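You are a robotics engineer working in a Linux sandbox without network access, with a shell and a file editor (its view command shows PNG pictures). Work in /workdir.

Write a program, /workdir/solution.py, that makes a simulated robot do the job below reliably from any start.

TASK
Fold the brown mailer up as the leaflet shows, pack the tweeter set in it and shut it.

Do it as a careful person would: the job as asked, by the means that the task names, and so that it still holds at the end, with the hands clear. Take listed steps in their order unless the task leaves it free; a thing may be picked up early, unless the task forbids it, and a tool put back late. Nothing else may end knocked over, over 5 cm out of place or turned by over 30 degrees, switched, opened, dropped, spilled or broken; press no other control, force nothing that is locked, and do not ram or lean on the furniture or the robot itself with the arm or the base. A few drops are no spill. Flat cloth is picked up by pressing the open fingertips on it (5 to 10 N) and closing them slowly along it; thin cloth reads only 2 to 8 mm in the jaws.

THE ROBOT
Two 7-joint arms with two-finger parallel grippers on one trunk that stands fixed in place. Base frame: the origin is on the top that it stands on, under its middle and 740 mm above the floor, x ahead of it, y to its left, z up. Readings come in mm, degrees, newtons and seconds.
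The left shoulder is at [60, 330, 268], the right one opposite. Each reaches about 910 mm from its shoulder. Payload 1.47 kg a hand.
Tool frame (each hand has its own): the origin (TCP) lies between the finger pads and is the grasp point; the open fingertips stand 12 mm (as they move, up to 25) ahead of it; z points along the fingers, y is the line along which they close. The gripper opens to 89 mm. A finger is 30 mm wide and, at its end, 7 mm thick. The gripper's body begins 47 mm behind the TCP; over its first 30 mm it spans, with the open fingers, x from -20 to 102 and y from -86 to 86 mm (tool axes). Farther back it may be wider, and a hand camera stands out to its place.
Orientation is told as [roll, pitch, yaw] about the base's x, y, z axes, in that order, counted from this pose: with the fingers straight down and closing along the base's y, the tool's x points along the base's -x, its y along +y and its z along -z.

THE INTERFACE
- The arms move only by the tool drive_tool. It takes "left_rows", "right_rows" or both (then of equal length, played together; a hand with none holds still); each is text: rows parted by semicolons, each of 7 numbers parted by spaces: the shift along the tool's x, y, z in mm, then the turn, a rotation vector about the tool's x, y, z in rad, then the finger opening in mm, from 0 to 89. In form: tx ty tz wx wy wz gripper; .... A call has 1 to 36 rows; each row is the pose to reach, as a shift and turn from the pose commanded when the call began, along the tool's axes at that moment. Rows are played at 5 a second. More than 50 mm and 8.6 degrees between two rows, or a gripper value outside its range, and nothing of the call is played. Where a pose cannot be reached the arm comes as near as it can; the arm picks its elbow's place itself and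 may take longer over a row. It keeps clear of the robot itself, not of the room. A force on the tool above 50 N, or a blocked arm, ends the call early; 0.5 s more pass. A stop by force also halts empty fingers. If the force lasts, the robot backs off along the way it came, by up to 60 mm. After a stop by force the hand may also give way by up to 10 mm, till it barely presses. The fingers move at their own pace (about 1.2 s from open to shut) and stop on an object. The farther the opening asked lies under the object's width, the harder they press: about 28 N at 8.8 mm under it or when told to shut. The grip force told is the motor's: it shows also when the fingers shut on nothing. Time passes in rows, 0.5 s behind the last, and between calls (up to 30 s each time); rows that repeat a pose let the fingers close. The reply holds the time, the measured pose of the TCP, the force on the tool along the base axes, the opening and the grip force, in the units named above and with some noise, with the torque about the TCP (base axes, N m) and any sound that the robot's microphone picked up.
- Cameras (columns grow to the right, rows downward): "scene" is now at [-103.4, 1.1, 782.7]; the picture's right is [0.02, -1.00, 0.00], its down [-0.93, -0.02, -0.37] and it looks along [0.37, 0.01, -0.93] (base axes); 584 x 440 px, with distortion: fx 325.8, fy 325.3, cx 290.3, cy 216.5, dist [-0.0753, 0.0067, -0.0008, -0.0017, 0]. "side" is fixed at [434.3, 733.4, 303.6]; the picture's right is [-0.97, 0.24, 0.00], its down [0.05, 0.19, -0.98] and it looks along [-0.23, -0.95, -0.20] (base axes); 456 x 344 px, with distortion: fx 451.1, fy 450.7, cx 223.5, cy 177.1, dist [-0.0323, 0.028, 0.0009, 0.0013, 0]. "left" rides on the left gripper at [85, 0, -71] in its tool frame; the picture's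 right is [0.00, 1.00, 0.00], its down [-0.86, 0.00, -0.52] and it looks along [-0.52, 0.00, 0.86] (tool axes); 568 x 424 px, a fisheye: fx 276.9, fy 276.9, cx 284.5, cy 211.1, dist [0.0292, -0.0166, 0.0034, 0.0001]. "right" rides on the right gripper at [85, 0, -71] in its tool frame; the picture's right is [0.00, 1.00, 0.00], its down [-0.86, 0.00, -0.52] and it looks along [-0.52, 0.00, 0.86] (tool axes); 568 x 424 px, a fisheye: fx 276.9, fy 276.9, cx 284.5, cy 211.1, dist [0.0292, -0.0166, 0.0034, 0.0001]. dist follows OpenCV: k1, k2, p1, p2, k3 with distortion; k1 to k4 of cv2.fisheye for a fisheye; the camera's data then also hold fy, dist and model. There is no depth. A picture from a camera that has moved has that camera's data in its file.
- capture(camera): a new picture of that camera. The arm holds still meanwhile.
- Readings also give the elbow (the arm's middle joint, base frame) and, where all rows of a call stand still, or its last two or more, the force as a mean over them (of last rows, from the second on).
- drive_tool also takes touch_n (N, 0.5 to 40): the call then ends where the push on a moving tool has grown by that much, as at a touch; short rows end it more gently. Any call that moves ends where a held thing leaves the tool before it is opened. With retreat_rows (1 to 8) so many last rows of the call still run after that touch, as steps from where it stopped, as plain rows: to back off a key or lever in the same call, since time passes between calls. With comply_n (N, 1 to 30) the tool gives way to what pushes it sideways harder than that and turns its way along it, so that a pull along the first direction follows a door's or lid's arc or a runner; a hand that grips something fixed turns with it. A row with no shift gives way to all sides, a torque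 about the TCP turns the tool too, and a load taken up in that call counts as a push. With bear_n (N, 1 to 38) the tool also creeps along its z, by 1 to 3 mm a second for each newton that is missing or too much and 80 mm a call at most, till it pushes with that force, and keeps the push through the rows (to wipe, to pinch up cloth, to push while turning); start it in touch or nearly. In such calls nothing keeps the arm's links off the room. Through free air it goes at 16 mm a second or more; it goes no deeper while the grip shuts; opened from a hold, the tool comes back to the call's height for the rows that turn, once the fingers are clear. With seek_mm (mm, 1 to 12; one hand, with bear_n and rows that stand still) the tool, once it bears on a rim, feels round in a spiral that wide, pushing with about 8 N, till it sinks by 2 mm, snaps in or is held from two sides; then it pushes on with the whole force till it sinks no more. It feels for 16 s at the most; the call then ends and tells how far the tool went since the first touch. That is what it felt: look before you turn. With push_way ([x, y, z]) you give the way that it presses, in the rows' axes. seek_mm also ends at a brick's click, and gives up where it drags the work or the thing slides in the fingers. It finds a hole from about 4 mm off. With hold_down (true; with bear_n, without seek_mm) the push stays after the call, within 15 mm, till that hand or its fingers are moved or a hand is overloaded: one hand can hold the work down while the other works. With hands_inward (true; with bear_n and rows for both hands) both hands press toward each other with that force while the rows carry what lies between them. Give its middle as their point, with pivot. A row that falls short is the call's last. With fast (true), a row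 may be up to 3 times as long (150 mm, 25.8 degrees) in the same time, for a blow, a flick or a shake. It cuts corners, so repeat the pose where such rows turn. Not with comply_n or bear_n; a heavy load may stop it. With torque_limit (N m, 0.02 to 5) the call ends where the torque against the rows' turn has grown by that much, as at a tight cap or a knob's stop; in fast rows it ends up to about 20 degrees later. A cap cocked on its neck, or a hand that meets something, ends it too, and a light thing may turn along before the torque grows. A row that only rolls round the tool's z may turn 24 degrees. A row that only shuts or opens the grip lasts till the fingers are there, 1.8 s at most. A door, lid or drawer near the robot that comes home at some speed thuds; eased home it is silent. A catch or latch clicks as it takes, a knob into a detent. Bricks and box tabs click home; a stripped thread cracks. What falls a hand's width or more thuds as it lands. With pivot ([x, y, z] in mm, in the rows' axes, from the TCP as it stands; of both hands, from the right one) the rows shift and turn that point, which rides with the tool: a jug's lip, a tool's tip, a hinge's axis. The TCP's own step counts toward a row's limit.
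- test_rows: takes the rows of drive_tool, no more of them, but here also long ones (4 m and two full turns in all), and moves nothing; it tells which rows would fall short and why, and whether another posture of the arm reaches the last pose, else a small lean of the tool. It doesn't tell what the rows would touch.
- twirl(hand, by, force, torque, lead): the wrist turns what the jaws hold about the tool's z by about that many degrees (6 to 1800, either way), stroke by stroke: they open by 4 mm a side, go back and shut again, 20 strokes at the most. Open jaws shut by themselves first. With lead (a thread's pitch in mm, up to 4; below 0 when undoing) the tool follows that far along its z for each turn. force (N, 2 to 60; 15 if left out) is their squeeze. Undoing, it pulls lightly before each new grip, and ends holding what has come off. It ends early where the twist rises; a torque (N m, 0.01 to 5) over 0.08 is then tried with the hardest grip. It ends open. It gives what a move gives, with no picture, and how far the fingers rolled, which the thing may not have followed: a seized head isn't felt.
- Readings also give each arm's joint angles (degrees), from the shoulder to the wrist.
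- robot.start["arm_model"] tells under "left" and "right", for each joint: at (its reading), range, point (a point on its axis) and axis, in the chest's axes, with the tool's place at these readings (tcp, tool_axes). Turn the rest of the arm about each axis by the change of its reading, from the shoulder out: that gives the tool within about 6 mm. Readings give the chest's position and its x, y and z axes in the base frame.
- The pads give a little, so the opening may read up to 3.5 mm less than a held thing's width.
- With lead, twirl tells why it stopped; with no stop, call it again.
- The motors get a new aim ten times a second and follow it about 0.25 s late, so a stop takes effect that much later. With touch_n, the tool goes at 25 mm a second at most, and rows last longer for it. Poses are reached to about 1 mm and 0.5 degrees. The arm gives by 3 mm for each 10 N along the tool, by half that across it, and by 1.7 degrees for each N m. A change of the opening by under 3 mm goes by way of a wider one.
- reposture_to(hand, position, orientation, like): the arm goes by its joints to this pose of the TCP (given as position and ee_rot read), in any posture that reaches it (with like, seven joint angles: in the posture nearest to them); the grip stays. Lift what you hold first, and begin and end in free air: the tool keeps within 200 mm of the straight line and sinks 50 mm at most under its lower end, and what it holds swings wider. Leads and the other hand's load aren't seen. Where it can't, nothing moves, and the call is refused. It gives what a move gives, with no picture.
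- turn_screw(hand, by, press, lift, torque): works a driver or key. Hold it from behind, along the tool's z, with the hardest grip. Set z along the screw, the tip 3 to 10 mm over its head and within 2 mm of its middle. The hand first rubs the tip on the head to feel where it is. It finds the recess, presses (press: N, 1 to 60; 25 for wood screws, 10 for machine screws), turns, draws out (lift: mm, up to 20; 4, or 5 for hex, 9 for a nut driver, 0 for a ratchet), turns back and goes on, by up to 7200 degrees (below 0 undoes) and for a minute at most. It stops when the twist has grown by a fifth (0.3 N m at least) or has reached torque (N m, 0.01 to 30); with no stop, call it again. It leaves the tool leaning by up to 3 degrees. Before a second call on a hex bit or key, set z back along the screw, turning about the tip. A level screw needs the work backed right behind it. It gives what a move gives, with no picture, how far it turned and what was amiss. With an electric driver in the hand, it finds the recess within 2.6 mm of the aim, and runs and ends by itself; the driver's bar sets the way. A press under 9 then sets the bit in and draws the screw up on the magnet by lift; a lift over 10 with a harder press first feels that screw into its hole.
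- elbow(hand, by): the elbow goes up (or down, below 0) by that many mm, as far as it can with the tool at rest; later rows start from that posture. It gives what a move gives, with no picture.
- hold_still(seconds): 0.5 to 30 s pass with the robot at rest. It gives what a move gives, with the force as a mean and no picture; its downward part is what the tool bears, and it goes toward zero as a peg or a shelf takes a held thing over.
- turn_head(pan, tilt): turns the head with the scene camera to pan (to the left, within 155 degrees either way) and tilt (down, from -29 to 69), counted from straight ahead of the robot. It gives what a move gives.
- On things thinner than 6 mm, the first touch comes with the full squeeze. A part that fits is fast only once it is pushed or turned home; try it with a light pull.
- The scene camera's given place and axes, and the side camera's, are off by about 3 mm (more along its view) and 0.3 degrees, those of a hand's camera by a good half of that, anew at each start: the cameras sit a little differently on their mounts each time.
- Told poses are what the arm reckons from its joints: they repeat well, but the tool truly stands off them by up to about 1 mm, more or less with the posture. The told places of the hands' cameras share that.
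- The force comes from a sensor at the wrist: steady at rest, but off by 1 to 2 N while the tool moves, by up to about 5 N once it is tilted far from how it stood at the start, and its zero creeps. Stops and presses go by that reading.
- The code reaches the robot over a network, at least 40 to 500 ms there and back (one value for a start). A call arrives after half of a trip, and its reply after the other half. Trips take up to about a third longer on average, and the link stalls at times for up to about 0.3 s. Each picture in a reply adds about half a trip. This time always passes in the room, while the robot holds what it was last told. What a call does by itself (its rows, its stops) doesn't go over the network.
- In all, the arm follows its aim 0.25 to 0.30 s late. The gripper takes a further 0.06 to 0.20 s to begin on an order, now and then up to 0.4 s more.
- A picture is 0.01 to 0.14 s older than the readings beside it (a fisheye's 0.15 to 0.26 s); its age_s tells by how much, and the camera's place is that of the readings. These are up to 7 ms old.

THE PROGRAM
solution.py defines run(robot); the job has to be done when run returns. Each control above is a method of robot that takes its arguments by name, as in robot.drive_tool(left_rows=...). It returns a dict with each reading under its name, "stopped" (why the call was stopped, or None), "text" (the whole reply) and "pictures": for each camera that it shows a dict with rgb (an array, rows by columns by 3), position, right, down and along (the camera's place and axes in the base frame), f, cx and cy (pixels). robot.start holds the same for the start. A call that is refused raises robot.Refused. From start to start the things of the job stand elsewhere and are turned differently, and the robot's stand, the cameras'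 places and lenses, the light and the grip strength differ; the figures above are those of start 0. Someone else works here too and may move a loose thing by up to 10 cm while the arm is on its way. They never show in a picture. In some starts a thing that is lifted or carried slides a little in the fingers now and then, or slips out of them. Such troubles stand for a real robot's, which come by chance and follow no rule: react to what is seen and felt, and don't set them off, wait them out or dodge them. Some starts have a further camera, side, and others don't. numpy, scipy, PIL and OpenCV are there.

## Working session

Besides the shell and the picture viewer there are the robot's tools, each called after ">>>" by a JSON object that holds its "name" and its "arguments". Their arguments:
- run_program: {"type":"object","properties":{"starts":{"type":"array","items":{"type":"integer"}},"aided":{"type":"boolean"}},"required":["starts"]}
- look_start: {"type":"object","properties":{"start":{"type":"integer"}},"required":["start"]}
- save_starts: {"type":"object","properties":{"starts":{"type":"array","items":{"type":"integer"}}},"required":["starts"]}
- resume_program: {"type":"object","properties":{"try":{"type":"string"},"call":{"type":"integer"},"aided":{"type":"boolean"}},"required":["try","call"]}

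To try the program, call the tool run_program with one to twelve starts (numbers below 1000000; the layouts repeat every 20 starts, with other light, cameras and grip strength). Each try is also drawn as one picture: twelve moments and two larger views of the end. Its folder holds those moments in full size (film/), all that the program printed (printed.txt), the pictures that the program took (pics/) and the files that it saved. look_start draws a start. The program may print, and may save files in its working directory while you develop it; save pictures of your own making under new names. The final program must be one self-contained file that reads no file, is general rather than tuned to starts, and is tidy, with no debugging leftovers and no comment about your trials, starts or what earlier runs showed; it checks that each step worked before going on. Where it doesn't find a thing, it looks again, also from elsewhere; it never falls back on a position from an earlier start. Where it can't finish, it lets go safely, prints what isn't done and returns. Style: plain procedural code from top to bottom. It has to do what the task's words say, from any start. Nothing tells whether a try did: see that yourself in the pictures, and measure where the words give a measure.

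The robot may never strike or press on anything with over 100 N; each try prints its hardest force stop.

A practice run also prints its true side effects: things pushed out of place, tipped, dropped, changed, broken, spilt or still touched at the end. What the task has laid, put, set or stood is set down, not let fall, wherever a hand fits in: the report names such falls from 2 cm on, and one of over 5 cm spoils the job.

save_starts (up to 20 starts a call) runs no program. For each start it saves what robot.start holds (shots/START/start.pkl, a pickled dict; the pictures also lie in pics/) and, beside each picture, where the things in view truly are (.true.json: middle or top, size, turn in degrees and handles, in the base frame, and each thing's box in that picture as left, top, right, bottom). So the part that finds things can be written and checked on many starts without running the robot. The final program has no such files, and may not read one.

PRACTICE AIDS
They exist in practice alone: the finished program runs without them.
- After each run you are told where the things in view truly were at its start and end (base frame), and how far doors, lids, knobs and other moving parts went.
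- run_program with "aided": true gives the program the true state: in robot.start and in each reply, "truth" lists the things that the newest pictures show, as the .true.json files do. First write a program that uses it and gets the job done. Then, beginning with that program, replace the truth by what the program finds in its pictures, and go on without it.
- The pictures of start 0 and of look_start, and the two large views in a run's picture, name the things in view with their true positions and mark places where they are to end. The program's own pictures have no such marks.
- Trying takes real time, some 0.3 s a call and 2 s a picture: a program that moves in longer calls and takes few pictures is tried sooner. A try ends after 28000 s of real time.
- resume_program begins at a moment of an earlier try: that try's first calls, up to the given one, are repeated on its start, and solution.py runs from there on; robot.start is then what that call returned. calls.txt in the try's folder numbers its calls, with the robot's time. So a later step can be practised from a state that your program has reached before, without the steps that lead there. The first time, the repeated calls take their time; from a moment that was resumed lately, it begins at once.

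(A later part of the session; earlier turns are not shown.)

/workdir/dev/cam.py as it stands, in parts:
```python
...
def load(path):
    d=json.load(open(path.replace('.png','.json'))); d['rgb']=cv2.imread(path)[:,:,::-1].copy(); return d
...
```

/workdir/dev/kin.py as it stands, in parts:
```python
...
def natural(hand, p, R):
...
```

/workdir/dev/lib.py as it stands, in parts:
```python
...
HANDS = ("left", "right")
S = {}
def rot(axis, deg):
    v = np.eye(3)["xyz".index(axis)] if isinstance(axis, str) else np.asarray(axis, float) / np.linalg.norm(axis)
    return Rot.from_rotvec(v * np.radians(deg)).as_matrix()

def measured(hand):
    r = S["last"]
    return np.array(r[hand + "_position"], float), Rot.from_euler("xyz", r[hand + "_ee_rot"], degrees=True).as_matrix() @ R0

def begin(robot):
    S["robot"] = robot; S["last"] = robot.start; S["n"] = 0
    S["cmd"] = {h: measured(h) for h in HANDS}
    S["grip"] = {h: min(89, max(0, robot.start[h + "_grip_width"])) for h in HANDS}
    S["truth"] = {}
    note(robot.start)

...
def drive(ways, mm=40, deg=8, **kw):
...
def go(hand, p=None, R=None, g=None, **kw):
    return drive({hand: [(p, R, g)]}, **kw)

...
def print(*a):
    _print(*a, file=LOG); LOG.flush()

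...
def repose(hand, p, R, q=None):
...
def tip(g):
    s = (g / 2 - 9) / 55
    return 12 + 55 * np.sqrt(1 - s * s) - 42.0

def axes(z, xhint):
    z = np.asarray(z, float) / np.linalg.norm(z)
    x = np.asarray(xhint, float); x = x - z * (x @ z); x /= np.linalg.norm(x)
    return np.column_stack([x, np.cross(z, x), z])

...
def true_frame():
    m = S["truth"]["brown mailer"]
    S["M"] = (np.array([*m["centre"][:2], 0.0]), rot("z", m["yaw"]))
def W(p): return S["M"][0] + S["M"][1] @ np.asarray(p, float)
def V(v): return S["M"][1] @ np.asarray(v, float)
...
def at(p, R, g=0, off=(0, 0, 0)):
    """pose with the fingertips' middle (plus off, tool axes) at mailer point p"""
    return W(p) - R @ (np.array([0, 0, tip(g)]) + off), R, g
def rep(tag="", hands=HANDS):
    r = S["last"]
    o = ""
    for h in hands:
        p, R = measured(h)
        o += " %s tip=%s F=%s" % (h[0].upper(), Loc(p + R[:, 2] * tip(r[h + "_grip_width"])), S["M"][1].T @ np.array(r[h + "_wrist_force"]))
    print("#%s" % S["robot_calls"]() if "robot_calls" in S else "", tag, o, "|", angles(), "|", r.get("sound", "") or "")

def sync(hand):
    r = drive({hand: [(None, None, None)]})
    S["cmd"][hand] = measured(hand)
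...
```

```bash
cd /workdir; cat runs/010_start17/solution.py; grep -v '!! off' runs/010_start17/log.txt | cut -c1-150 | tail -n +24 | head -30; python - <<'E'
import pickle
s=pickle.load(open('shots/0/start.pkl','rb'))
print(s.keys()); print(s['pictures']['left'].keys())
E
```

```text
import sys; sys.path.insert(0,'/workdir/dev')
from lib import *
from lib import print
X=-45
def FW(): return S['truth']['brown mailer front wall']['now']
def run(robot):
    begin(robot); true_frame()
    drive({'left':[(None,None,0)]*3,'right':[(None,None,0)]*3})
    Rl=tool([-0.45,0,-1],[0,-1,0]); Rr=tool([0,0,-1],[-1,0,0])
    repose('left',*at([55,15,200],Rl)[:2])
    repose('right',*at([X,-150,200],Rr)[:2])
    hold('left',[45,12,5],Rl,30); rep('hold'); true_frame()
    sy=np.sign((Rr[:,1]@V([0,1,0])))
    def line(tag):
        r=S['last']; p,Rm=measured('right')
        print(tag,Loc(p+Rm@(np.array([0,0,tip(g)])+off)),S['M'][1].T@(r['right_wrist_force']-f0),S['M'][1].T@(r['left_wrist_force']),angles())
    for name,g,lean,push,follow in [('back',0,0,14,0),('pad',40,6,12,0),('back follow',0,0,14,1),('pad follow',40,6,14,1)]:
        print('=====',name); true_frame()
        off=np.array([0,7*sy,0]) if g==0 else np.array([0,-g/2*sy,0])
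        RR=lambda l: tool([0,np.tan(np.radians(l)),-1],[-1,0,0])
        R=RR(lean)
        go('right',*at([X,-116,20],R,g,off)); sync('right')
        go('right',*at([X,-116,-8],R,g,off),touch_n=2,mm=1)
        z=Loc(S['cmd']['right'][0]+R@(np.array([0,0,tip(g)])+off))[2]-0.5; r=still('right'); f0=np.array(r['right_wrist_force']); print('z',z)
        for y in (-109,-107,-105,-104,-103,-102,-101,-100,-99):
            r=go('right',*at([X,y,z],R,g,off),mm=2); line('y %g'%y)
            if V([0,-1,0])@(r['right_wrist_force']-f0)>push: break
        r0=-56.5-y
        for A in ([4,8,12],[16,20,24],[28,32,36,40]):
            drive({'right':[at([X,-56.5-r0*np.cos(np.radians(a)),z+r0*np.sin(np.radians(a))],RR(lean-follow*min(a,15)),g,off) for a in A]}); line('arc %g'%A[-1])
        go('right',*at([X,-125,35],R,g,off),mm=5); line('back')
        if FW()>10: break
    else: return
    g=0; off=np.array([0,7*sy,0])
    R=tool([0,0.6,-1],[-1,0,0])
    go('right',*at([X,-135,35],R,0,off)); still('right',4)
    go('right',*at([X,-125,9],R,0,off)); line('low')
    def pose(a,r=42):
        t=np.radians(a)
        return at([X,-56.5-r*np.cos(t)-1.5*np.sin(t),max(9 if a<90 else 0,1.5+r*np.sin(t)-1.5*np.cos(t))],R,0,off)
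    cur=[10]
    def to(a):
        drive({'right':[pose(b) for b in np.linspace(cur[0],a,int(abs(a-cur[0])/6)+2)]},mm=6); still('right'); line('a=%g'%a); cur[0]=a
    for a in (10,45,75,90,40): to(a)
    to(90); robot.hold_still(seconds=20); still('right'); line('held'); to(40)
    to(100); R=Rr
    for a in (120,55,140,65,155,75,165,80,175,80): to(a)
    snap('left'); snap('side')
a=75 [-44.9 -75.2  45.4] [-2.9 -7.9  5.9] [ 4.9  7.1 30.9] M=[237.0, -23.0, 2.0] 83 tilt0 FW=63.9
a=90 [-44.5 -63.   46.2] [-0.7 -5.4  4.5] [ 5.   7.1 30.9] M=[237.0, -23.0, 2.0] 83 tilt0 FW=78.4
a=40 [-45.4 -92.2  28.8] [-1.3 -3.3  3.1] [ 4.7  7.1 30.8] M=[237.0, -23.0, 2.0] 83 tilt0 FW=41
a=90 [-44.1 -62.1  46.1] [-0.6 -5.1  4.5] [ 4.5  6.9 30.5] M=[237.0, -23.0, 2.0] 83 tilt0 FW=79.3
held [-44.4 -61.7  46.3] [-1.  -4.7  5.1] [ 4.2  6.3 30.1] M=[237.0, -23.0, 2.0] 83 tilt0 FW=79.8
a=40 [-45.3 -92.5  28.7] [-2.3 -3.5  3.3] [ 3.9  6.4 30.1] M=[237.0, -23.0, 2.0] 82 tilt0 FW=41.2
a=100 [-43.9 -54.7  46.7] [-1.2 -3.6  8.5] [ 3.8  6.3 29.8] M=[237.0, -23.0, 2.0] 82 tilt0 FW=89.1
a=120 [-42.6 -37.5  43.7] [-0.4  0.5 10.8] [ 3.9  5.8 29.6] M=[238.0, -23.0, 2.0] 82 tilt0 FW=112
a=55 [-43.7 -84.4  38.5] [ 0.1 -3.2  5.5] [ 3.6  5.8 29.8] M=[238.0, -23.0, 2.0] 82 tilt0 FW=55.6
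a=140 [-41.9 -24.4  34.4] [ 1.8  5.3 10.8] [ 3.8  5.4 29.3] M=[238.0, -23.0, 2.0] 82 tilt0 FW=132.4
a=65 [-43.7 -78.7  43.8] [-2.8 -3.5  9.5] [ 3.2  5.4 29.4] M=[238.0, -23.0, 2.0] 82 tilt0 FW=70.3
a=155 [-42.  -21.7  26. ] [-1.1 -2.6 11.3] [ 3.2  5.3 29. ] M=[238.0, -23.0, 2.0] 82 tilt0 FW=142.4 lfe=-16.6 rfe=-16.6
a=75 [-44.5 -69.   41.4] [-0.4 -0.4  0.3] [ 3.2  5.1 29.1] M=[238.0, -23.0, 2.0] 82 tilt0 FW=82.4 lfe=-3.6 rfe=-3.6
a=165 [-43.2 -19.1  20.5] [-3.1 -2.4 16.2] [ 3.   4.8 29.1] M=[238.0, -23.0, 2.0] 82 tilt0 FW=150.6 lfe=-41.5 rfe=-41.5
a=80 [-44.9 -65.3  42.3] [-0.5 -0.1 -0.3] [ 2.8  4.5 28.8] M=[238.0, -24.0, 2.0] 82 tilt0 FW=86.4 lfe=-21 rfe=-21
a=175 [-43.2 -16.6  14.4] [-5.3 -1.  21.1] [ 2.9  4.2 28.6] M=[238.0, -24.0, 2.0] 82 tilt0 FW=160.5 lfe=-76.6 rfe=-76.6
a=80 [-45.4 -65.3  41.8] [-0.   0.1  0.2] [ 2.6  4.2 28.6] M=[238.0, -24.0, 2.0] 82 tilt0 FW=91.8 lfe=-38.5 rfe=-38.5
dict_keys(['stopped', 'text', 't', 'left_position', 'left_ee_rot', 'left_wrist_force', 'left_ft_torque', 'left_grip_width', 'left_gripper_force', 'left_joint angles', 'left_elbow', 'right_position', 'right_ee_rot', 'right_wrist_force', 'right_ft_torque', 'right_grip_width', 'right_gripper_force', 'right_joint angles', 'right_elbow', 'chest position', 'chest axes', 'head pan, tilt', 'pictures', 'arm_model'])
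dict_keys(['position', 'right', 'down', 'along', 'f', 'cx', 'cy', 'fy', 'dist', 'model', 'age_s', 'rgb'])
```

```bash
cd /workdir; cat >> dev/lib.py <<'E'

def vert(az=0, lean=(0, 0)):
    """tool pointing down, camera toward azimuth az; the wrist leans by lean=(deg toward +x, deg toward +y)"""
    return axes([-np.tan(np.radians(lean[0])), -np.tan(np.radians(lean[1])), -1], [np.cos(np.radians(az)), np.sin(np.radians(az)), 0])
def tipat(p, R, g=0, off=(0, 0, 0)):
    return np.asarray(p, float) - R @ (np.array([0, 0, tip(g)]) + off), R, g
HOME = {"left": np.array([300, 230, 260.0]), "right": np.array([300, -230, 260.0])}
def go_home(g=0):
    order = sorted(HANDS, key=lambda h: -measured(h)[0][1] * (1 if h == "left" else -1))
    for h in order:
        repose(h, HOME[h], vert(0))
    drive({h: [(None, None, g)] * 6 for h in HANDS})
E
cat > solution.py <<'E'
import sys; sys.path.insert(0,'/workdir/dev')
from lib import *
from lib import print
def drag2(pl,pr,shift,turn,n):
    true_frame()
    P={'left':W([*pl,3]),'right':W([*pr,3])}
    R=vert(0,(8,0))
    drive({h:[tipat(P[h]+[0,0,60],R),tipat(P[h]+[0,0,10],R)] for h in HANDS})
    for h in HANDS: sync(h)
    for h in HANDS: go(h,*tipat(P[h]+[0,0,-5],R),touch_n=2,mm=2)
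    drive({h:[(None,None,None)]*4 for h in HANDS},bear_n=n); rep('pressed')
    c=S['M'][0]; p0={h:S['cmd'][h][0].copy() for h in HANDS}; t0={h:p0[h]+R[:,2]*tip(0) for h in HANDS}
    ways={h:[tipat(c+np.r_[shift,0]*u+rot('z',turn*u)@(t0[h]-c),R) for u in np.linspace(0,1,21)[1:]] for h in HANDS}
    drive(ways,bear_n=n); rep('drag %s %s n=%g'%(shift,turn,n))
    print('   expected',c[:2]+shift,S['M'] and np.degrees(np.arctan2(S['M'][1][1,0],S['M'][1][0,0]))+turn)
    drive({h:[(S['cmd'][h][0]+[0,0,60],None,None)] for h in HANDS})
    for h in HANDS: sync(h)
def run(robot):
    begin(robot); true_frame(); go_home()
    drag2([125,0],[-60,0],[-30,60],0,4)
    drag2([125,0],[-90,0],[0,0],-25,4)
    drag2([120,80],[-120,-80],[0,0],-25,4)
    drag2([120,80],[-120,-80],[0,0],25,8)
    drag2([120,80],[-120,-80],[0,0],25,2)
E
```

```text
(no output)
```

>>> {"name": "run_program", "arguments": {"starts": [4], "aided": true}}

```text
start 4: the program ran to its end; ended at 99 s after 53 calls; force stops 0; side effects: none; picture: runs/012_start4/film.png
truly, at the start (base frame, mm): brown mailer middle [279.0, -168.0, 2.0], turned 80.0 degrees; tweeter set middle [155.0, 154.0, 19.0], turned 138.0 degrees; brown mailer inside top [275.0, -168.0, 3.0], turned 80.0 degrees; brown mailer left front ear middle [338.0, -301.0, 2.0], turned to -0.0 degrees (shut 90.0, open 0.0); brown mailer front wall middle [361.0, -183.0, 2.0], turned to 0.0 degrees (shut 90.0, open 0.0); brown mailer left outer wall middle [257.0, -291.0, 2.0], turned to -0.0 degrees (shut 90.0, open 0.0); brown mailer left wall top middle [251.0, -321.0, 2.0], turned to 0.0 degrees (shut 90.0, open 0.0); brown mailer left inner wall middle [246.0, -349.0, 2.0], turned to 0.0 degrees (shut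 90.0, open 0.0); brown mailer right front ear middle [381.0, -65.0, 2.0], turned to -0.0 degrees (shut 90.0, open 0.0); brown mailer right inner wall middle [312.0, 13.0, 2.0], turned to 0.0 degrees (shut 90.0, open 0.0); brown mailer right wall top middle [307.0, -16.0, 2.0], turned to 0.0 degrees (shut 90.0, open 0.0); brown mailer left back ear middle [177.0, -271.0, 2.0], turned to 0.0 degrees (shut 90.0, open 0.0); brown mailer right outer wall middle [302.0, -45.0, 2.0], turned to -0.0 degrees (shut 90.0, open 0.0); brown mailer back wall middle [197.0, -153.0, 2.0], turned to -0.0 degrees (shut 90.0, open 0.0); brown mailer right back ear middle [220.0, -36.0, 2.0], turned to 0.0 degrees (shut 90.0, open 0.0); brown mailer left lid wing middle [97.0, -243.0, 2.0], turned to 0.0 degrees (shut 90.0, open 0.0)
truly, at the end (base frame, mm): brown mailer middle [289.0, -128.0, 2.0], turned 87.0 degrees; tweeter set middle [156.0, 155.0, 19.0], turned 140.0 degrees; brown mailer inside top [285.0, -127.0, 3.0], turned 87.0 degrees; brown mailer left front ear middle [365.0, -251.0, 2.0], turned to 0.1 degrees (shut 90.0, open 0.0); brown mailer right back ear middle [213.0, -4.0, 2.0], turned to 0.1 degrees (shut 90.0, open 0.0); brown mailer right lid wing middle [128.0, -14.0, 2.0], turned to 0.3 degrees (shut 90.0, open 0.0); brown mailer front wall middle [372.0, -131.0, 2.0], turned to -1.2 degrees (shut 90.0, open 0.0); brown mailer back wall middle [206.0, -124.0, 2.0], turned to 0.2 degrees (shut 90.0, open 0.0); brown mailer left outer wall middle [284.0, -252.0, 2.0], turned to 0.0 degrees (shut 90.0, open 0.0); brown mailer lid middle [125.0, -120.0, 2.0], turned to 0.1 degrees (shut 90.0, open 0.0); brown mailer right outer wall middle [295.0, -3.0, 2.0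], turned to 0.0 degrees (shut 90.0, open 0.0); brown mailer left wall top middle [282.0, -282.0, 2.0], turned to -0.0 degrees (shut 90.0, open 0.0); brown mailer right wall top middle [296.0, 27.0, 2.0], turned to 0.4 degrees (shut 90.0, open 0.0); brown mailer left inner wall middle [281.0, -312.0, 2.0], turned to -0.0 degrees (shut 90.0, open 0.0); brown mailer right inner wall middle [297.0, 56.0, 2.0], turned to -0.0 degrees (shut 90.0, open 0.0); brown mailer tuck flap middle [47.0, -117.0, 2.0], turned to -0.0 degrees (shut 90.0, open 0.0)
truly, parts that move: brown mailer left front ear turns from 90 (shut) to 0 (open) degrees: -0 at the start, -0 to 0.1 on the way, 0.1 at the end; brown mailer front wall turns from 90 (shut) to 0 (open) degrees: 0 at the start, -1.7 to 0.1 on the way, -1.2 at the end; brown mailer left outer wall turns from 90 (shut) to 0 (open) degrees: -0 at the start, -0 to -0 on the way, 0 at the end; brown mailer left wall top turns from 90 (shut) to 0 (open) degrees: 0 at the start, 0 to 0 on the way, -0 at the end; brown mailer left inner wall turns from 90 (shut) to 0 (open) degrees: 0 at the start, 0 to 0 on the way, -0 at the end; brown mailer right front ear turns from 90 (shut) to 0 (open) degrees: -0 at the start, -0 to -0 on the way, 0 at the end; brown mailer right inner wall turns from 90 (shut) to 0 (open) degrees: 0 at the start, 0 to 0 on the way, -0 at the end; brown mailer right wall top turns from 90 (shut) to 0 (open) degrees: 0 at the start, 0 to 0.4 on the way, 0.4 at the end
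```

```bash
cd /workdir; grep -v 'stopped in row' $(dev/last)/log.txt | cut -c1-200
```

```text
repose right [ 22.5 -44.3   0.1 148.3   0.1  76.   22.6] [ 22.7 -44.1   0.  148.1   0.   76.1  22.8] [ 0.1  0.4 -0.1] None
repose left [ 22.5 -44.3   0.1 148.3   0.1  76.   22.6] [ 23.  -44.3  -0.2 148.3  -0.3  75.9  23. ] [ 0.2 -0.1 -0.2] None
 pressed  L tip=[124.8  -0.3   4.9] F=[1.6 1.5 5.1] R tip=[-60.   -0.4   5.4] F=[-0.1 -0.3  2.9] | M=[279.0, -168.0, 2.0] 80 tilt0  | 
 drag [-30, 60] 0 n=4  L tip=[180.   40.6   5. ] F=[0.6 0.5 2. ] R tip=[-6.5 39.8  5.5] F=[-1.3 -1.2  3.4] | M=[268.0, -128.0, 2.0] 83 tilt0  | 
   expected [ 249. -108.] 80.0
 pressed  L tip=[124.9  -0.3   5. ] F=[1.4 1.6 5.1] R tip=[-89.5  -0.1   5.5] F=[-0.7  1.   3.4] | M=[268.0, -128.0, 2.0] 83 tilt0  | 
 drag [0, 0] -25 n=4  L tip=[113.4 -53.3   4.9] F=[0.6 1.4 4.2] R tip=[-81.6  37.3   5.5] F=[-1.  -1.   2.7] | M=[274.0, -126.0, 2.0] 73 tilt0  | 
   expected [ 268. -128.] 58.0
 pressed  L tip=[119.6  79.7   5.1] F=[0.8 1.3 3.8] R tip=[-118.8  -79.9    5.4] F=[-0.7  1.2  3.8] | M=[275.0, -126.0, 2.0] 73 tilt0  | 
 drag [0, 0] -25 n=4  L tip=[142.7  22.    5. ] F=[-0.7  1.9  4.1] R tip=[-141.5  -22.4    5.7] F=[-0.2 -1.5  2.8] | M=[278.0, -124.0, 2.0] 57 tilt0  | 
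   expected [ 274. -126.] 48.0
 pressed  L tip=[120.2  79.2   4.9] F=[1.2 3.7 8.9] R tip=[-119.9  -80.6    5.3] F=[-1.4  1.4  8.5] | M=[278.0, -124.0, 2.0] 57 tilt0  | 
 drag [0, 0] 25 n=8  L tip=[ 74.8 122.3   5. ] F=[ 2.2 -0.7  6.3] R tip=[ -75.5 -123.7    5.3] F=[-3.7  1.7 10.4] | M=[281.0, -130.0, 2.0] 77 tilt0  | 
   expected [ 278. -124.] 82.0
 pressed  L tip=[120.2  80.    4.9] F=[0.8 0.7 2.9] R tip=[-120.3  -80.7    5.7] F=[-0.6  1.4  2.9] | M=[281.0, -130.0, 2.0] 77 tilt0  | 
 drag [0, 0] 25 n=2  L tip=[ 74.8 123.5   5.3] F=[0.5 0.  0.9] R tip=[ -75.2 -123.5    4.4] F=[-1.6  0.1  2.8] | M=[289.0, -128.0, 2.0] 87 tilt0 FW=-1.7 | 
   expected [ 281. -129.] 102.0
```

```bash
cd /workdir; cat > solution.py <<'E'
import sys; sys.path.insert(0,'/workdir/dev')
from lib import *
from lib import print
def drag2(pl,pr,shift,turn,n,g,lean=(0,0),hands=HANDS):
    true_frame()
    P={'left':W([*pl,3]),'right':W([*pr,3])}
    R=vert(0,lean)
    drive({h:[tipat(P[h]+[0,0,60],R,g),tipat(P[h]+[0,0,12+g/2*abs(np.sin(np.radians(lean[1])))],R,g)] for h in hands})
    for h in hands: drive({h:[(None,None,None)]*4}); sync(h)
    for h in hands: go(h,*tipat(P[h]+[0,0,-5],R,g),touch_n=2,mm=2)
    drive({h:[(None,None,None)]*8 for h in hands},bear_n=n); rep('pressed',hands)
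    c=S['M'][0]; p0={h:S['cmd'][h][0].copy() for h in hands}; t0={h:p0[h]+R[:,2]*tip(g) for h in hands}
    ways={h:[tipat(c+np.r_[shift,0]*u+rot('z',turn*u)@(t0[h]-c),R,g) for u in np.linspace(0,1,21)[1:]] for h in hands}
    drive(ways,bear_n=n); rep('drag %s %s n=%g g=%g'%(shift,turn,n,g),hands)
    print('   expected',c[:2]+shift,S['M'] and np.degrees(np.arctan2(S['M'][1][1,0],S['M'][1][0,0]))+turn)
    drive({h:[(S['cmd'][h][0]+[0,0,60],None,None)] for h in hands})
    for h in hands: sync(h)
def run(robot):
    begin(robot); true_frame(); go_home()
    drag2([0,0],[0,0],[0,40],0,6,40,hands=['right'])
    drag2([0,0],[0,0],[-30,0],0,6,0,hands=['right'])
    drag2([0,0],[0,0],[0,-30],0,15,0,hands=['right'])
    drag2([0,0],[0,0],[0,30],0,15,89,hands=['right'])
    drag2([120,80],[-120,-80],[0,0],-25,6,20)
    drag2([120,80],[-120,-80],[0,0],-25,15,0)
E
```

```text
(no output)
```

>>> {"name": "run_program", "arguments": {"starts": [4], "aided": true}}

```text
start 4: the program ran to its end; ended at 117 s after 59 calls; force stops 1, the hardest at 50 N; side effects: none; picture: runs/013_start4/film.png
truly, at the start (base frame, mm): brown mailer middle [279.0, -168.0, 2.0], turned 80.0 degrees; tweeter set middle [155.0, 154.0, 19.0], turned 138.0 degrees; brown mailer inside top [275.0, -168.0, 3.0], turned 80.0 degrees; brown mailer left front ear middle [338.0, -301.0, 2.0], turned to -0.0 degrees (shut 90.0, open 0.0); brown mailer front wall middle [361.0, -183.0, 2.0], turned to 0.0 degrees (shut 90.0, open 0.0); brown mailer left outer wall middle [257.0, -291.0, 2.0], turned to -0.0 degrees (shut 90.0, open 0.0); brown mailer left wall top middle [251.0, -321.0, 2.0], turned to 0.0 degrees (shut 90.0, open 0.0); brown mailer left inner wall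 middle [246.0, -349.0, 2.0], turned to 0.0 degrees (shut 90.0, open 0.0); brown mailer right front ear middle [381.0, -65.0, 2.0], turned to -0.0 degrees (shut 90.0, open 0.0); brown mailer right inner wall middle [312.0, 13.0, 2.0], turned to 0.0 degrees (shut 90.0, open 0.0); brown mailer right wall top middle [307.0, -16.0, 2.0], turned to 0.0 degrees (shut 90.0, open 0.0); brown mailer left back ear middle [177.0, -271.0, 2.0], turned to 0.0 degrees (shut 90.0, open 0.0); brown mailer right outer wall middle [302.0, -45.0, 2.0], turned to -0.0 degrees (shut 90.0, open 0.0); brown mailer back wall middle [197.0, -153.0, 2.0], turned to -0.0 degrees (shut 90.0, open 0.0); brown mailer right back ear middle [220.0, -36.0, 2.0], turned to 0.0 degrees (shut 90.0, open 0.0); brown mailer left lid wing middle [97.0, -243.0, 2.0], turned to 0.0 degrees (shut 90.0, open 0.0)
truly, at the end (base frame, mm): brown mailer middle [277.0, -159.0, 2.0], turned 43.0 degrees; tweeter set middle [155.0, 154.0, 19.0], turned 138.0 degrees; brown mailer inside top [274.0, -156.0, 3.0], turned 43.0 degrees; brown mailer left front ear middle [244.0, -300.0, 2.0], turned to 0.0 degrees (shut 90.0, open 0.0); brown mailer right back ear middle [309.0, -17.0, 2.0], turned to 0.0 degrees (shut 90.0, open 0.0); brown mailer left outer wall middle [185.0, -243.0, 2.0], turned to 0.0 degrees (shut 90.0, open 0.0); brown mailer left wall top middle [163.0, -264.0, 2.0], turned to 0.6 degrees (shut 90.0, open 0.0); brown mailer right outer wall middle [368.0, -74.0, 2.0], turned to 0.0 degrees (shut 90.0, open 0.0); brown mailer right wall top middle [390.0, -53.0, 2.0], turned to 0.4 degrees (shut 90.0, open 0.0); brown mailer left inner wall middle [141.0, -283.0, 2.0], turned to 0.0 degrees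 (shut 90.0, open 0.0); brown mailer right inner wall middle [412.0, -34.0, 2.0], turned to -0.0 degrees (shut 90.0, open 0.0); brown mailer right lid wing middle [242.0, 35.0, 2.0], turned to 0.1 degrees (shut 90.0, open 0.0); brown mailer back wall middle [220.0, -97.0, 2.0], turned to -0.0 degrees (shut 90.0, open 0.0); brown mailer front wall middle [333.0, -219.0, 2.0], turned to 0.0 degrees (shut 90.0, open 0.0); brown mailer left back ear middle [133.0, -180.0, 2.0], turned to 0.2 degrees (shut 90.0, open 0.0); brown mailer right front ear middle [420.0, -137.0, 2.0], turned to 0.2 degrees (shut 90.0, open 0.0)
truly, parts that move: brown mailer left front ear turns from 90 (shut) to 0 (open) degrees: -0 at the start, -0.1 to -0 on the way, 0 at the end; brown mailer front wall turns from 90 (shut) to 0 (open) degrees: 0 at the start, 0 to 0.3 on the way, 0 at the end; brown mailer left outer wall turns from 90 (shut) to 0 (open) degrees: -0 at the start, -0 to 0.8 on the way, 0 at the end; brown mailer left wall top turns from 90 (shut) to 0 (open) degrees: 0 at the start, 0 to 0.6 on the way, 0.6 at the end; brown mailer left inner wall turns from 90 (shut) to 0 (open) degrees: 0 at the start, 0 to 0 on the way, 0 at the end; brown mailer right front ear turns from 90 (shut) to 0 (open) degrees: -0 at the start, -0 to 0.2 on the way, 0.2 at the end; brown mailer right inner wall turns from 90 (shut) to 0 (open) degrees: 0 at the start, 0 to 0 on the way, -0 at the end; brown mailer right wall top turns from 90 (shut) to 0 (open) degrees: 0 at the start, 0 to 0.4 on the way, 0.4 at the end
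```

```bash
cd /workdir; grep -v 'stopped in row' $(dev/last)/log.txt | cut -c1-200
```

```text
repose right [ 22.5 -44.3   0.1 148.3   0.1  76.   22.6] [ 23.  -44.4  -0.2 148.5  -0.3  75.9  22.8] [-0.3  0.1 -0.6] None
repose left [ 22.5 -44.3   0.1 148.3   0.1  76.   22.6] [ 23.1 -44.4  -0.3 148.3  -0.3  75.9  22.9] [ 0.  -0.1  0.1] None
 pressed  R tip=[ 0.7 -0.4  3.4] F=[-1.8 -0.2  5.6] | M=[279.0, -168.0, 2.0] 80 tilt0  | 
 drag [0, 40] 0 n=6 g=40  R tip=[39.6  6.7  3.6] F=[-2.8  0.1  6.7] | M=[281.0, -154.0, 2.0] 80 tilt0  | 
   expected [ 279. -128.] 80.0
 pressed  R tip=[ 0.6 -0.4  3.4] F=[-1.9  1.8  6.7] | M=[281.0, -154.0, 2.0] 80 tilt0  | 
 drag [-30, 0] 0 n=6 g=0  R tip=[-5.2 29.5  3.4] F=[-1.1 -1.5  5.4] | M=[270.0, -152.0, 2.0] 80 tilt0  | 
   expected [ 251. -154.] 80.0
 pressed  R tip=[ 0.8 -0.7  3. ] F=[-2.2  3.6 14.7] | M=[271.0, -151.0, 2.0] 80 tilt0  | 
 drag [0, -30] 0 n=15 g=0  R tip=[-25.3  -8.    3.1] F=[ 4.4  4.8 16.6] | M=[276.0, -165.0, 2.0] 80 tilt0  | 
   expected [ 270. -182.] 80.0
 pressed  R tip=[ 0.9 -0.6  3.3] F=[-1.7  4.2 15. ] | M=[276.0, -165.0, 2.0] 80 tilt0  | 
 drag [0, 30] 0 n=15 g=89  R tip=[17.2  1.9  3.4] F=[-0.7  0.5  1.8] | M=[276.0, -155.0, 2.0] 80 tilt0 lo=0.8 | 
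   expected [ 276. -135.] 80.0
 pressed  L tip=[119.3  79.4   3. ] F=[2.1 1.3 6.1] R tip=[-120.   -80.3    3.6] F=[-0.9  2.   6.4] | M=[277.0, -156.0, 2.0] 80 tilt0 lo=0.7 | 
 drag [0, 0] -25 n=6 g=20  L tip=[142.3  21.6   3.1] F=[-1.1  2.9  6.6] R tip=[-142.2  -24.5    3.8] F=[-0.4 -2.6  6.2] | M=[275.0, -158.0, 2.0] 63 tilt0  | 
   expected [ 276. -155.] 55.0
 pressed  L tip=[120.1  79.8   2.7] F=[ 3.4  5.  14.5] R tip=[-119.7  -80.     2.9] F=[-3.7  5.4 17.3] | M=[275.0, -158.0, 2.0] 63 tilt0  | 
 drag [0, 0] -25 n=15 g=0  L tip=[140.6  21.6   2.9] F=[-0.8  4.7 13.1] R tip=[-140.8  -31.5    3.1] F=[-1.7 -7.9 18.2] | M=[278.0, -160.0, 2.0] 44 tilt0  | 
   expected [ 275. -158.] 38.0
```

```bash
cd /workdir; cat > dev/geo.py <<'E'
"""offline clearance checks"""
import numpy as np, itertools
from scipy.spatial.transform import Rotation as Rot
from kin import fk, natural
def tip(g):
    s = (g / 2 - 9) / 55
    return 12 + 55 * np.sqrt(1 - s * s) - 42.0
def rot(axis, deg):
    return Rot.from_rotvec(np.eye(3)["xyz".index(axis)] * np.radians(deg)).as_matrix()
def boxes(g):
    t = tip(g); B = []
    for s in (-1, 1):
        def yb(a, b): return sorted([s * a, s * b])
        B.append(("tip", (-15, 15), yb(g/2, g/2+7), (t-19, t)))
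        B.append(("fing", (-15, 15), yb(g/2, g/2+11.5), (t-46, t-19)))
        B.append(("link", (-15, 15), yb(0 if g < 20 else g/2, g/2+20), (t-60, t-46)))
        B.append(("link2", (-15, 15), yb(0 if g < 20 else 20, g/2+44), (t-80, t-63)))
    B += [("body", (-22, 28), (-50, 50), (-80, -45)), ("body2", (-33, 35), (-46, 46), (-150, -80)), ("rear", (-58, -33), (-18, 18), (-118, -80)),
          ("cam", (78, 108), (-14, 14), (-97, -67)), ("stalk", (35, 85), (-8, 8), (-125, -90)), ("flange", (-37, 37), (-37, 45), (-188, -150)), ("l6", (-42, 42), (-42, 42), (-298, -188))]
    return [(n, np.array([np.mean(x), np.mean(y), np.mean(z)]), np.array([np.ptp(x), np.ptp(y), np.ptp(z)]) / 2) for n, x, y, z in B]
def surf(c, h, step=6):
    ax = [np.linspace(-a, a, max(2, int(2 * a / step) + 2)) for a in h]
    P = np.array(np.meshgrid(*ax)).reshape(3, -1).T
    return P[(np.abs(np.abs(P) - h) < 1e-9).any(1)] + c
_c = {}
def cloud(p, R, g):
    k = round(g)
    if k not in _c: _c[k] = np.vstack([surf(c, h, 5 if h.max() < 30 else 10) for n, c, h in boxes(k)])
    return _c[k] @ R.T + p
def dist(P, p, R, g, skip=()):
    Q = (P - p) @ R; best = (1e9, "")
    for n, c, h in boxes(g):
        if n in skip: continue
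        d = np.abs(Q - c) - h
        v = (np.linalg.norm(np.maximum(d, 0), axis=1) + np.minimum(d.max(1), 0)).min()
        best = min(best, (round(float(v), 1), n))
    return best
def mast():
    P = []
    for z in np.arange(0, 600, 8):
        r = 50 if z < 60 else 20
        P += [[-103 * z / 783 + r * np.cos(a), r * np.sin(a), z] for a in np.arange(0, 6.28, .25)]
    P += list(surf(np.array([35, 0, 80]), np.array([35, 25, 10])))
    for y in (-330, 330):
        for z in np.arange(0, 320, 10):
            r = 63 if z < 15 else 50
            P += [[60 + r * np.cos(a), y + r * np.sin(a), z] for a in np.arange(0, 6.28, .2)]
    return np.array(P)
MAST = mast()
import cv2
def fill(poly, step=4):
    poly = np.array(poly, np.float32); lo, hi = poly.min(0), poly.max(0)
    P = [(x, y) for x in np.arange(lo[0], hi[0], step) for y in np.arange(lo[1], hi[1], step) if cv2.pointPolygonTest(poly, (float(x), float(y)), False) >= 0]
    for a, b in zip(poly, np.roll(poly, -1, 0)):
        P += [a + (b - a) * u for u in np.linspace(0, 1, int(np.linalg.norm(b - a) / 2) + 2)]
    return np.c_[np.array(P), np.full(len(P), 1.5)]
def rect(x0, x1, y0, y1): return [(x0, y0), (x1, y0), (x1, y1), (x0, y1)]
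PAN = {"base": (None, None, None, rect(-98.3, 98.3, -56.5, 56.5)),
       "FW": ("base", (0, -56.5), (-1, 0), rect(-95, 95, -109.7, -56.5)), "BW": ("base", (0, 56.5), (1, 0), rect(-95, 95, 56.5, 109.3)),
       "LID": ("BW", (0, 109.3), (1, 0), rect(-87, 87, 109.3, 219.2)),
       "TF": ("LID", (0, 219.2), (1, 0), [(-82.5, 219.2), (82.5, 219.2), (82.5, 248), (77, 260), (65, 265), (-65, 265), (-77, 260), (-82.5, 248)])}
for s, c in ((1, "r"), (-1, "l")):
    m = lambda L: [(s * x, y) for x, y in L]
    PAN[c + "fe"] = ("FW", (95 * s, 0), (0, -s), m([(95, -58), (147.5, -58), (147.5, -90), (124, -104), (95, -106)]))
    PAN[c + "be"] = ("BW", (95 * s, 0), (0, -s), m([(95, 58), (147.5, 58), (147.5, 90), (124, 104), (95, 106)]))
    PAN[c + "o"] = ("base", (98.3 * s, 0), (0, -s), m(rect(98.3, 151.3, -56, 56)))
    PAN[c + "t"] = (c + "o", (151.3 * s, 0), (0, -s), m(rect(151.3, 158, -53.5, 53.5)))
    PAN[c + "i"] = (c + "t", (158 * s, 0), (0, -s), m([(158, -53), (208.5, -50.5), (208.5, 50.5), (158, 53)]))
    PAN[c + "w"] = ("LID", (87 * s, 0), (0, -s), m([(87, 111), (100, 116), (122, 138), (132, 158), (132, 196), (87, 215)]))
FILL = {k: fill(v[3]) for k, v in PAN.items()}
def folded(P, name, A):
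    P = np.array(P, float)
    while PAN[name][0]:
        par, o, ax, _ = PAN[name]; o = np.array([*o, 1.5])
        P = (P - o) @ Rot.from_rotvec(np.array([*ax, 0]) * np.radians(A.get(name, 0))).as_matrix().T + o
        name = par
    return P
def card(A, station):
    return {k: folded(FILL[k], k, A) @ rot("z", station[2]).T + [station[0], station[1], 0] for k in PAN}
def check(tag, poses, A=None, station=None, skip=(), ik=True):
    out = tag + ":"
    for h, (p, R, g) in poses.items():
        C = cloud(p, R, g)
        out += " %s[mast %s" % (h[0], dist(MAST, p, R, g)[0])
        out += " z%.0f" % cloud(p, R, g)[((C - p) @ R)[:, 2] < tip(g) - 45][:, 2].min()
        out += " x%.0f" % (C[:, 0] - 0.3 * C[:, 2])[C[:, 2] < 280].max()
        if ik:
            q, e = natural(h, p, R); out += " J4=%.0f J6=%.0f J7=%.0f%s" % (q[3], q[5], q[6], " FAIL" if e > 0.01 else "")
        if A is not None:
            D = sorted((dist(P, p, R, g), k) for k, P in card(A, station).items() if k not in skip and P[:, 2].max() > 5)
            out += " " + " ".join("%s-%s %.0f" % (k, d[1], d[0] - 1.5) for d, k in D[:3] if d[0] < 25)
        out += "]"
    if len(poses) == 2: out += " hands %s" % (dist(cloud(*poses["left"]), *poses["right"]),)
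    print(out)
E
cat > solution.py <<'E'
import sys; sys.path.insert(0,'/workdir/dev')
from lib import *
from lib import print
import geo
def gap(): return geo.dist(geo.cloud(*measured('left'),S['grip']['left']),*measured('right'),S['grip']['right'])
def clamp(points,target,leans,g=0):
    """points: {hand:(x,y)} on the edge; normal: outward"""
    true_frame(); ways={}; RR={}; PP={}
    for h,(p,n,cam) in points.items():
        n=np.array([*n,0.]); along=np.array([*cam,0.])
        z=np.array([0,0,-1.])-np.tan(np.radians(leans[h][0]))*along+np.tan(np.radians(leans[h][1]))*n
        R=V(np.eye(3))@axes(z,along); RR[h]=R
        C=[np.array([sx*15,sy*7,0]) for sx in(-1,1) for sy in(-1,1)]
        off=min(C,key=lambda c:(R@c)[2]*100+(R@c)@V(n)) if abs(leans[h][0])>1 else np.array([0,-7*np.sign(R[:,1]@V(n)),0])
        PP[h]=lambda d,zz,p=p,n=n,R=R,off=off: at(np.array([*p,zz])+n*d,R,0,off)
    drive({h:[PP[h](8,80),PP[h](8,8)] for h in points})
    for h in points: sync(h)
    zz={}
    for h in points:
        r=go(h,*PP[h](8,-3),touch_n=2,mm=1)
        zz[h]=(S['cmd'][h][0]-PP[h](8,0)[0])[2]+0.8 if r['stopped'] else -1.5
        go(h,*PP[h](8,zz[h]))
    print(zz); rep('down')
    r=drive({h:[PP[h](-5,zz[h])] for h in points},touch_n=2,mm=0.7); rep('clamp')
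    r=drive({h:[(None,None,None)]*3 for h in points}); rep('clamped')
    c=S['M'][0]; y0=np.degrees(np.arctan2(S['M'][1][1,0],S['M'][1][0,0])); turn=(target[2]-y0+180)%360-180; shift=np.r_[target[:2],0]-c
    p0=dict(S['cmd'])
    for U in (np.linspace(0,.5,11)[1:],np.linspace(.5,1,11)[1:]):
        drive({h:[(c+shift*u+rot('z',turn*u)@(p0[h][0]-c),rot('z',turn*u)@p0[h][1],0) for u in U] for h in points}); true_frame(); rep('moved')
    drive({h:[(S['cmd'][h][0]+V([*points[h][1],0])*8,None,None),(S['cmd'][h][0]+V([*points[h][1],0])*8+[0,0,100],None,None)] for h in points})
    for h in points: sync(h)
    rep('left it')
def run(robot):
    begin(robot); true_frame(); go_home()
    R=vert(0)
    drive({'left':[([300,100,200],R,0)],'right':[([300,-100,200],R,0)]})
    go('right',[300,60,200],mm=10); print('gap',gap(),measured('right')[0],measured('left')[0]); print(S['last']['text'][:300]); sync('right')
    drive({h:[(HOME[h],R,0)] for h in HANDS})
    clamp({'left':((147.5,-76),(1,0),(0,-1)),'right':((-147.5,-76),(-1,0),(0,-1))},(262,-112,45),{'left':(0,3),'right':(25,3)})
    drive({h:[(HOME[h],R,0)] for h in HANDS})
    clamp({'left':((45,265),(0,1),(1,0)),'right':((45,-109.7),(0,-1),(1,0))},(215,-140,0),{'left':(8,3),'right':(8,3)})
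E
```

```text
(no output)
```

>>> {"name": "run_program", "arguments": {"starts": [7], "aided": true}}

```text
start 7: the program ran to its end; ended at 75 s after 36 calls; force stops 0; side effects: none; picture: runs/014_start7/film.png
truly, at the start (base frame, mm): brown mailer middle [246.0, -151.0, 2.0], turned 79.0 degrees; tweeter set middle [205.0, 242.0, 19.0], turned 65.0 degrees; brown mailer inside top [242.0, -150.0, 3.0], turned 79.0 degrees; brown mailer right inner wall middle [280.0, 30.0, 2.0], turned to 0.0 degrees (shut 90.0, open 0.0); brown mailer left front ear middle [305.0, -283.0, 2.0], turned to -0.0 degrees (shut 90.0, open 0.0); brown mailer right wall top middle [275.0, 1.0, 2.0], turned to 0.0 degrees (shut 90.0, open 0.0); brown mailer right front ear middle [349.0, -48.0, 2.0], turned to -0.0 degrees (shut 90.0, open 0.0); brown mailer right outer wall middle [269.0, -28.0, 2.0], turned to -0.0 degrees (shut 90.0, open 0.0); brown mailer front wall middle [328.0, -166.0, 2.0], turned to 0.0 degrees (shut 90.0, open 0.0); brown mailer left wall top middle [218.0, -303.0, 2.0], turned to 0.0 degrees (shut 90.0, open 0.0); brown mailer left outer wall middle [224.0, -274.0, 2.0], turned to -0.0 degrees (shut 90.0, open 0.0); brown mailer left inner wall middle [213.0, -332.0, 2.0], turned to 0.0 degrees (shut 90.0, open 0.0); brown mailer right back ear middle [188.0, -18.0, 2.0], turned to 0.0 degrees (shut 90.0, open 0.0); brown mailer left back ear middle [144.0, -254.0, 2.0], turned to 0.0 degrees (shut 90.0, open 0.0); brown mailer right lid wing middle [103.0, -16.0, 2.0], turned to 0.0 degrees (shut 90.0, open 0.0); brown mailer back wall middle [165.0, -136.0, 2.0], turned to -0.0 degrees (shut 90.0, open 0.0)
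truly, at the end (base frame, mm): brown mailer middle [218.0, -142.0, 2.0], turned 2.0 degrees; tweeter set middle [205.0, 242.0, 19.0], turned 65.0 degrees; brown mailer inside top [217.0, -138.0, 3.0], turned 2.0 degrees; brown mailer front wall middle [220.0, -225.0, 2.0], turned to -0.4 degrees (shut 90.0, open 0.0); brown mailer tuck flap middle [210.0, 100.0, 2.0], turned to -0.0 degrees (shut 90.0, open 0.0); brown mailer right front ear middle [340.0, -220.0, 2.0], turned to -0.1 degrees (shut 90.0, open 0.0); brown mailer lid middle [212.0, 22.0, 2.0], turned to 0.1 degrees (shut 90.0, open 0.0); brown mailer right lid wing middle [319.0, 27.0, 2.0], turned to 0.0 degrees (shut 90.0, open 0.0); brown mailer left front ear middle [100.0, -228.0, 2.0], turned to 0.3 degrees (shut 90.0, open 0.0); brown mailer right outer wall middle [342.0, -138.0, 2.0], turned to 0.0 degrees (shut 90.0, open 0.0); brown mailer right wall top middle [372.0, -137.0, 2.0], turned to -0.0 degrees (shut 90.0, open 0.0); brown mailer left lid wing middle [106.0, 20.0, 2.0], turned to 0.1 degrees (shut 90.0, open 0.0); brown mailer left outer wall middle [93.0, -146.0, 2.0], turned to 0.1 degrees (shut 90.0, open 0.0); brown mailer right inner wall middle [402.0, -136.0, 2.0], turned to -0.0 degrees (shut 90.0, open 0.0); brown mailer back wall middle [215.0, -59.0, 2.0], turned to 0.2 degrees (shut 90.0, open 0.0); brown mailer right back ear middle [335.0, -57.0, 2.0], turned to 0.0 degrees (shut 90.0, open 0.0)
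truly, parts that move: brown mailer right inner wall turns from 90 (shut) to 0 (open) degrees: 0 at the start, 0 to 0 on the way, -0 at the end; brown mailer left front ear turns from 90 (shut) to 0 (open) degrees: -0 at the start, -0 to 0.3 on the way, 0.3 at the end; brown mailer right wall top turns from 90 (shut) to 0 (open) degrees: 0 at the start, 0 to 0 on the way, -0 at the end; brown mailer right front ear turns from 90 (shut) to 0 (open) degrees: -0 at the start, -3.4 to -0 on the way, -0.1 at the end; brown mailer right outer wall turns from 90 (shut) to 0 (open) degrees: -0 at the start, -0 to -0 on the way, 0 at the end; brown mailer front wall turns from 90 (shut) to 0 (open) degrees: 0 at the start, -1 to 0 on the way, -0.4 at the end; brown mailer left wall top turns from 90 (shut) to 0 (open) degrees: 0 at the start, 0 to 1.3 on the way, 1.3 at the end; brown mailer left outer wall turns from 90 (shut) to 0 (open) degrees: -0 at the start, -1 to 0.1 on the way, 0.1 at the end
```

```bash
cd /workdir; grep -v 'stopped in row' $(dev/last)/log.txt | cut -c1-200
```

```text
repose right [ 22.5 -44.3   0.1 148.3   0.1  76.   22.6] [ 22.8 -44.4  -0.2 148.5  -0.1  75.8  22.6] [ 0.4  0.1 -0.7] None
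repose left [ 22.5 -44.3   0.1 148.3   0.1  76.   22.6] [ 21.6 -44.4   0.7 148.4   0.6  75.9  21.8] [ 0.2  0.  -0.3] None
  !! off right [  1.1 -51.6  -4. ] [] ['right hand out of reach, approached as far as the arm can: row 13 (row 13: the arm would meet the other arm; short by 11.0 mm and 0.0 degrees)']
gap (3.6, 'body') [301.1   8.4 196. ] [299.9 110.3 195.8]
t: 16.0
left_position: [299.9, 110.3, 195.8]
left_ee_rot: [1.3, -0.5, -179.3]
left_wrist_force: [1.8, 27.8, -1.3]
left_ft_torque: [-1.02, 0.0, -0.01]
left_grip_width: 0.0
left_gripper_force: 16.5
left_joint angles: [26.9, -27.7, 13.8, 148.0, 8.9, 58.9, 35.3]
left_elbow: [-26.9, 360.1, 551.1]
right_p
  !! off right [  1.1 -51.5  -4. ] [] []
  !! off right [-2.  10.9  9. ] [] []
  !! off right [ 0.2  6.9 11. ] [] []
  !! off right [ 0.2  6.9 10.9] [] []
{'left': np.float64(0.39016082512378536), 'right': np.float64(0.9311941104377042)}
 down  L tip=[162.1 -76.3   0.8] F=[-0.3 -0.3  0. ] R tip=[-162.2  -62.5    7.6] F=[-0.3 -0.1 -0.3] | M=[246.0, -151.0, 2.0] 79 tilt0  | 
 clamp  L tip=[153.3 -76.7   2.4] F=[-0.4 -0.9  2.1] R tip=[-153.9  -62.3    7.7] F=[-0.6 -0.  -0.1] | M=[246.0, -152.0, 2.0] 79 tilt0  | 
 clamped  L tip=[153.5 -76.3   2.3] F=[-0.5 -1.1  2.4] R tip=[-154.   -62.2    7.7] F=[-0.3  0.1 -0.3] | M=[246.0, -152.0, 2.0] 79 tilt0  | 
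 moved  L tip=[154.  -80.5   1.9] F=[0.1 1.2 3.9] R tip=[-151.6  -47.1    8.6] F=[-0.3 -1.6  2.9] | M=[256.0, -139.0, 2.0] 66 tilt0 FW=-1 rfe=-0.8 lo=-1 lt=1.1 | 
 moved  L tip=[151.5 -95.1   0.9] F=[-0.1 -0.2  0.4] R tip=[-151.6  -44.2    8.4] F=[ 0.1 -1.7  3.5] | M=[256.0, -118.0, 3.0] 52 tilt0 FW=-0.7 rfe=-3.4 lt=1.3 | 
 left it  L tip=[160.4 -95.  101.1] F=[-0.1 -0.1 -0.1] R tip=[-159.7  -44.6  107.5] F=[-0.2 -0.  -0.4] | M=[254.0, -120.0, 2.0] 51 tilt0 rfe=-0.6 lo=-0.6 lt=1.3 | 
{'left': np.float64(0.6338130960633379), 'right': np.float64(1.2207619196502997)}
 down  L tip=[ 30.1 280.1   3.3] F=[-0.  -0.1  0. ] R tip=[  30.6 -123.8    3.8] F=[-0.1 -0.2 -0.4] | M=[254.0, -120.0, 2.0] 51 tilt0 rfe=-0.6 lo=-0.6 | 
 clamp  L tip=[ 30.2 271.4   3.4] F=[-0.1  0.7  0. ] R tip=[  30.6 -115.6    3.9] F=[-0.3 -1.2  0.1] | M=[255.0, -120.0, 2.0] 51 tilt0 rfe=-0.6 | 
 clamped  L tip=[ 30.3 271.4   3.4] F=[-0.   0.6  0.2] R tip=[  30.7 -115.7    3.9] F=[-0.1 -1.  -0.1] | M=[255.0, -120.0, 2.0] 51 tilt0 rfe=-0.6 | 
 moved  L tip=[ 34.9 273.5   2.3] F=[0.2 1.7 0.4] R tip=[  24.2 -114.2    4. ] F=[ 0.  -1.9 -0.6] | M=[238.0, -131.0, 2.0] 27 tilt0  | 
 moved  L tip=[ 37.9 273.4   2.6] F=[-1.4  3.5  2.5] R tip=[  23.2 -115.1    3. ] F=[ 0.2 -2.9 -0.3] | M=[217.0, -142.0, 2.0] 2 tilt0  | 
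 left it  L tip=[ 38.1 280.3 101.8] F=[ 0.   0.1 -0.1] R tip=[  23.6 -122.5  103.7] F=[ 0.3 -0.3  0. ] | M=[218.0, -142.0, 2.0] 2 tilt0  | 
```

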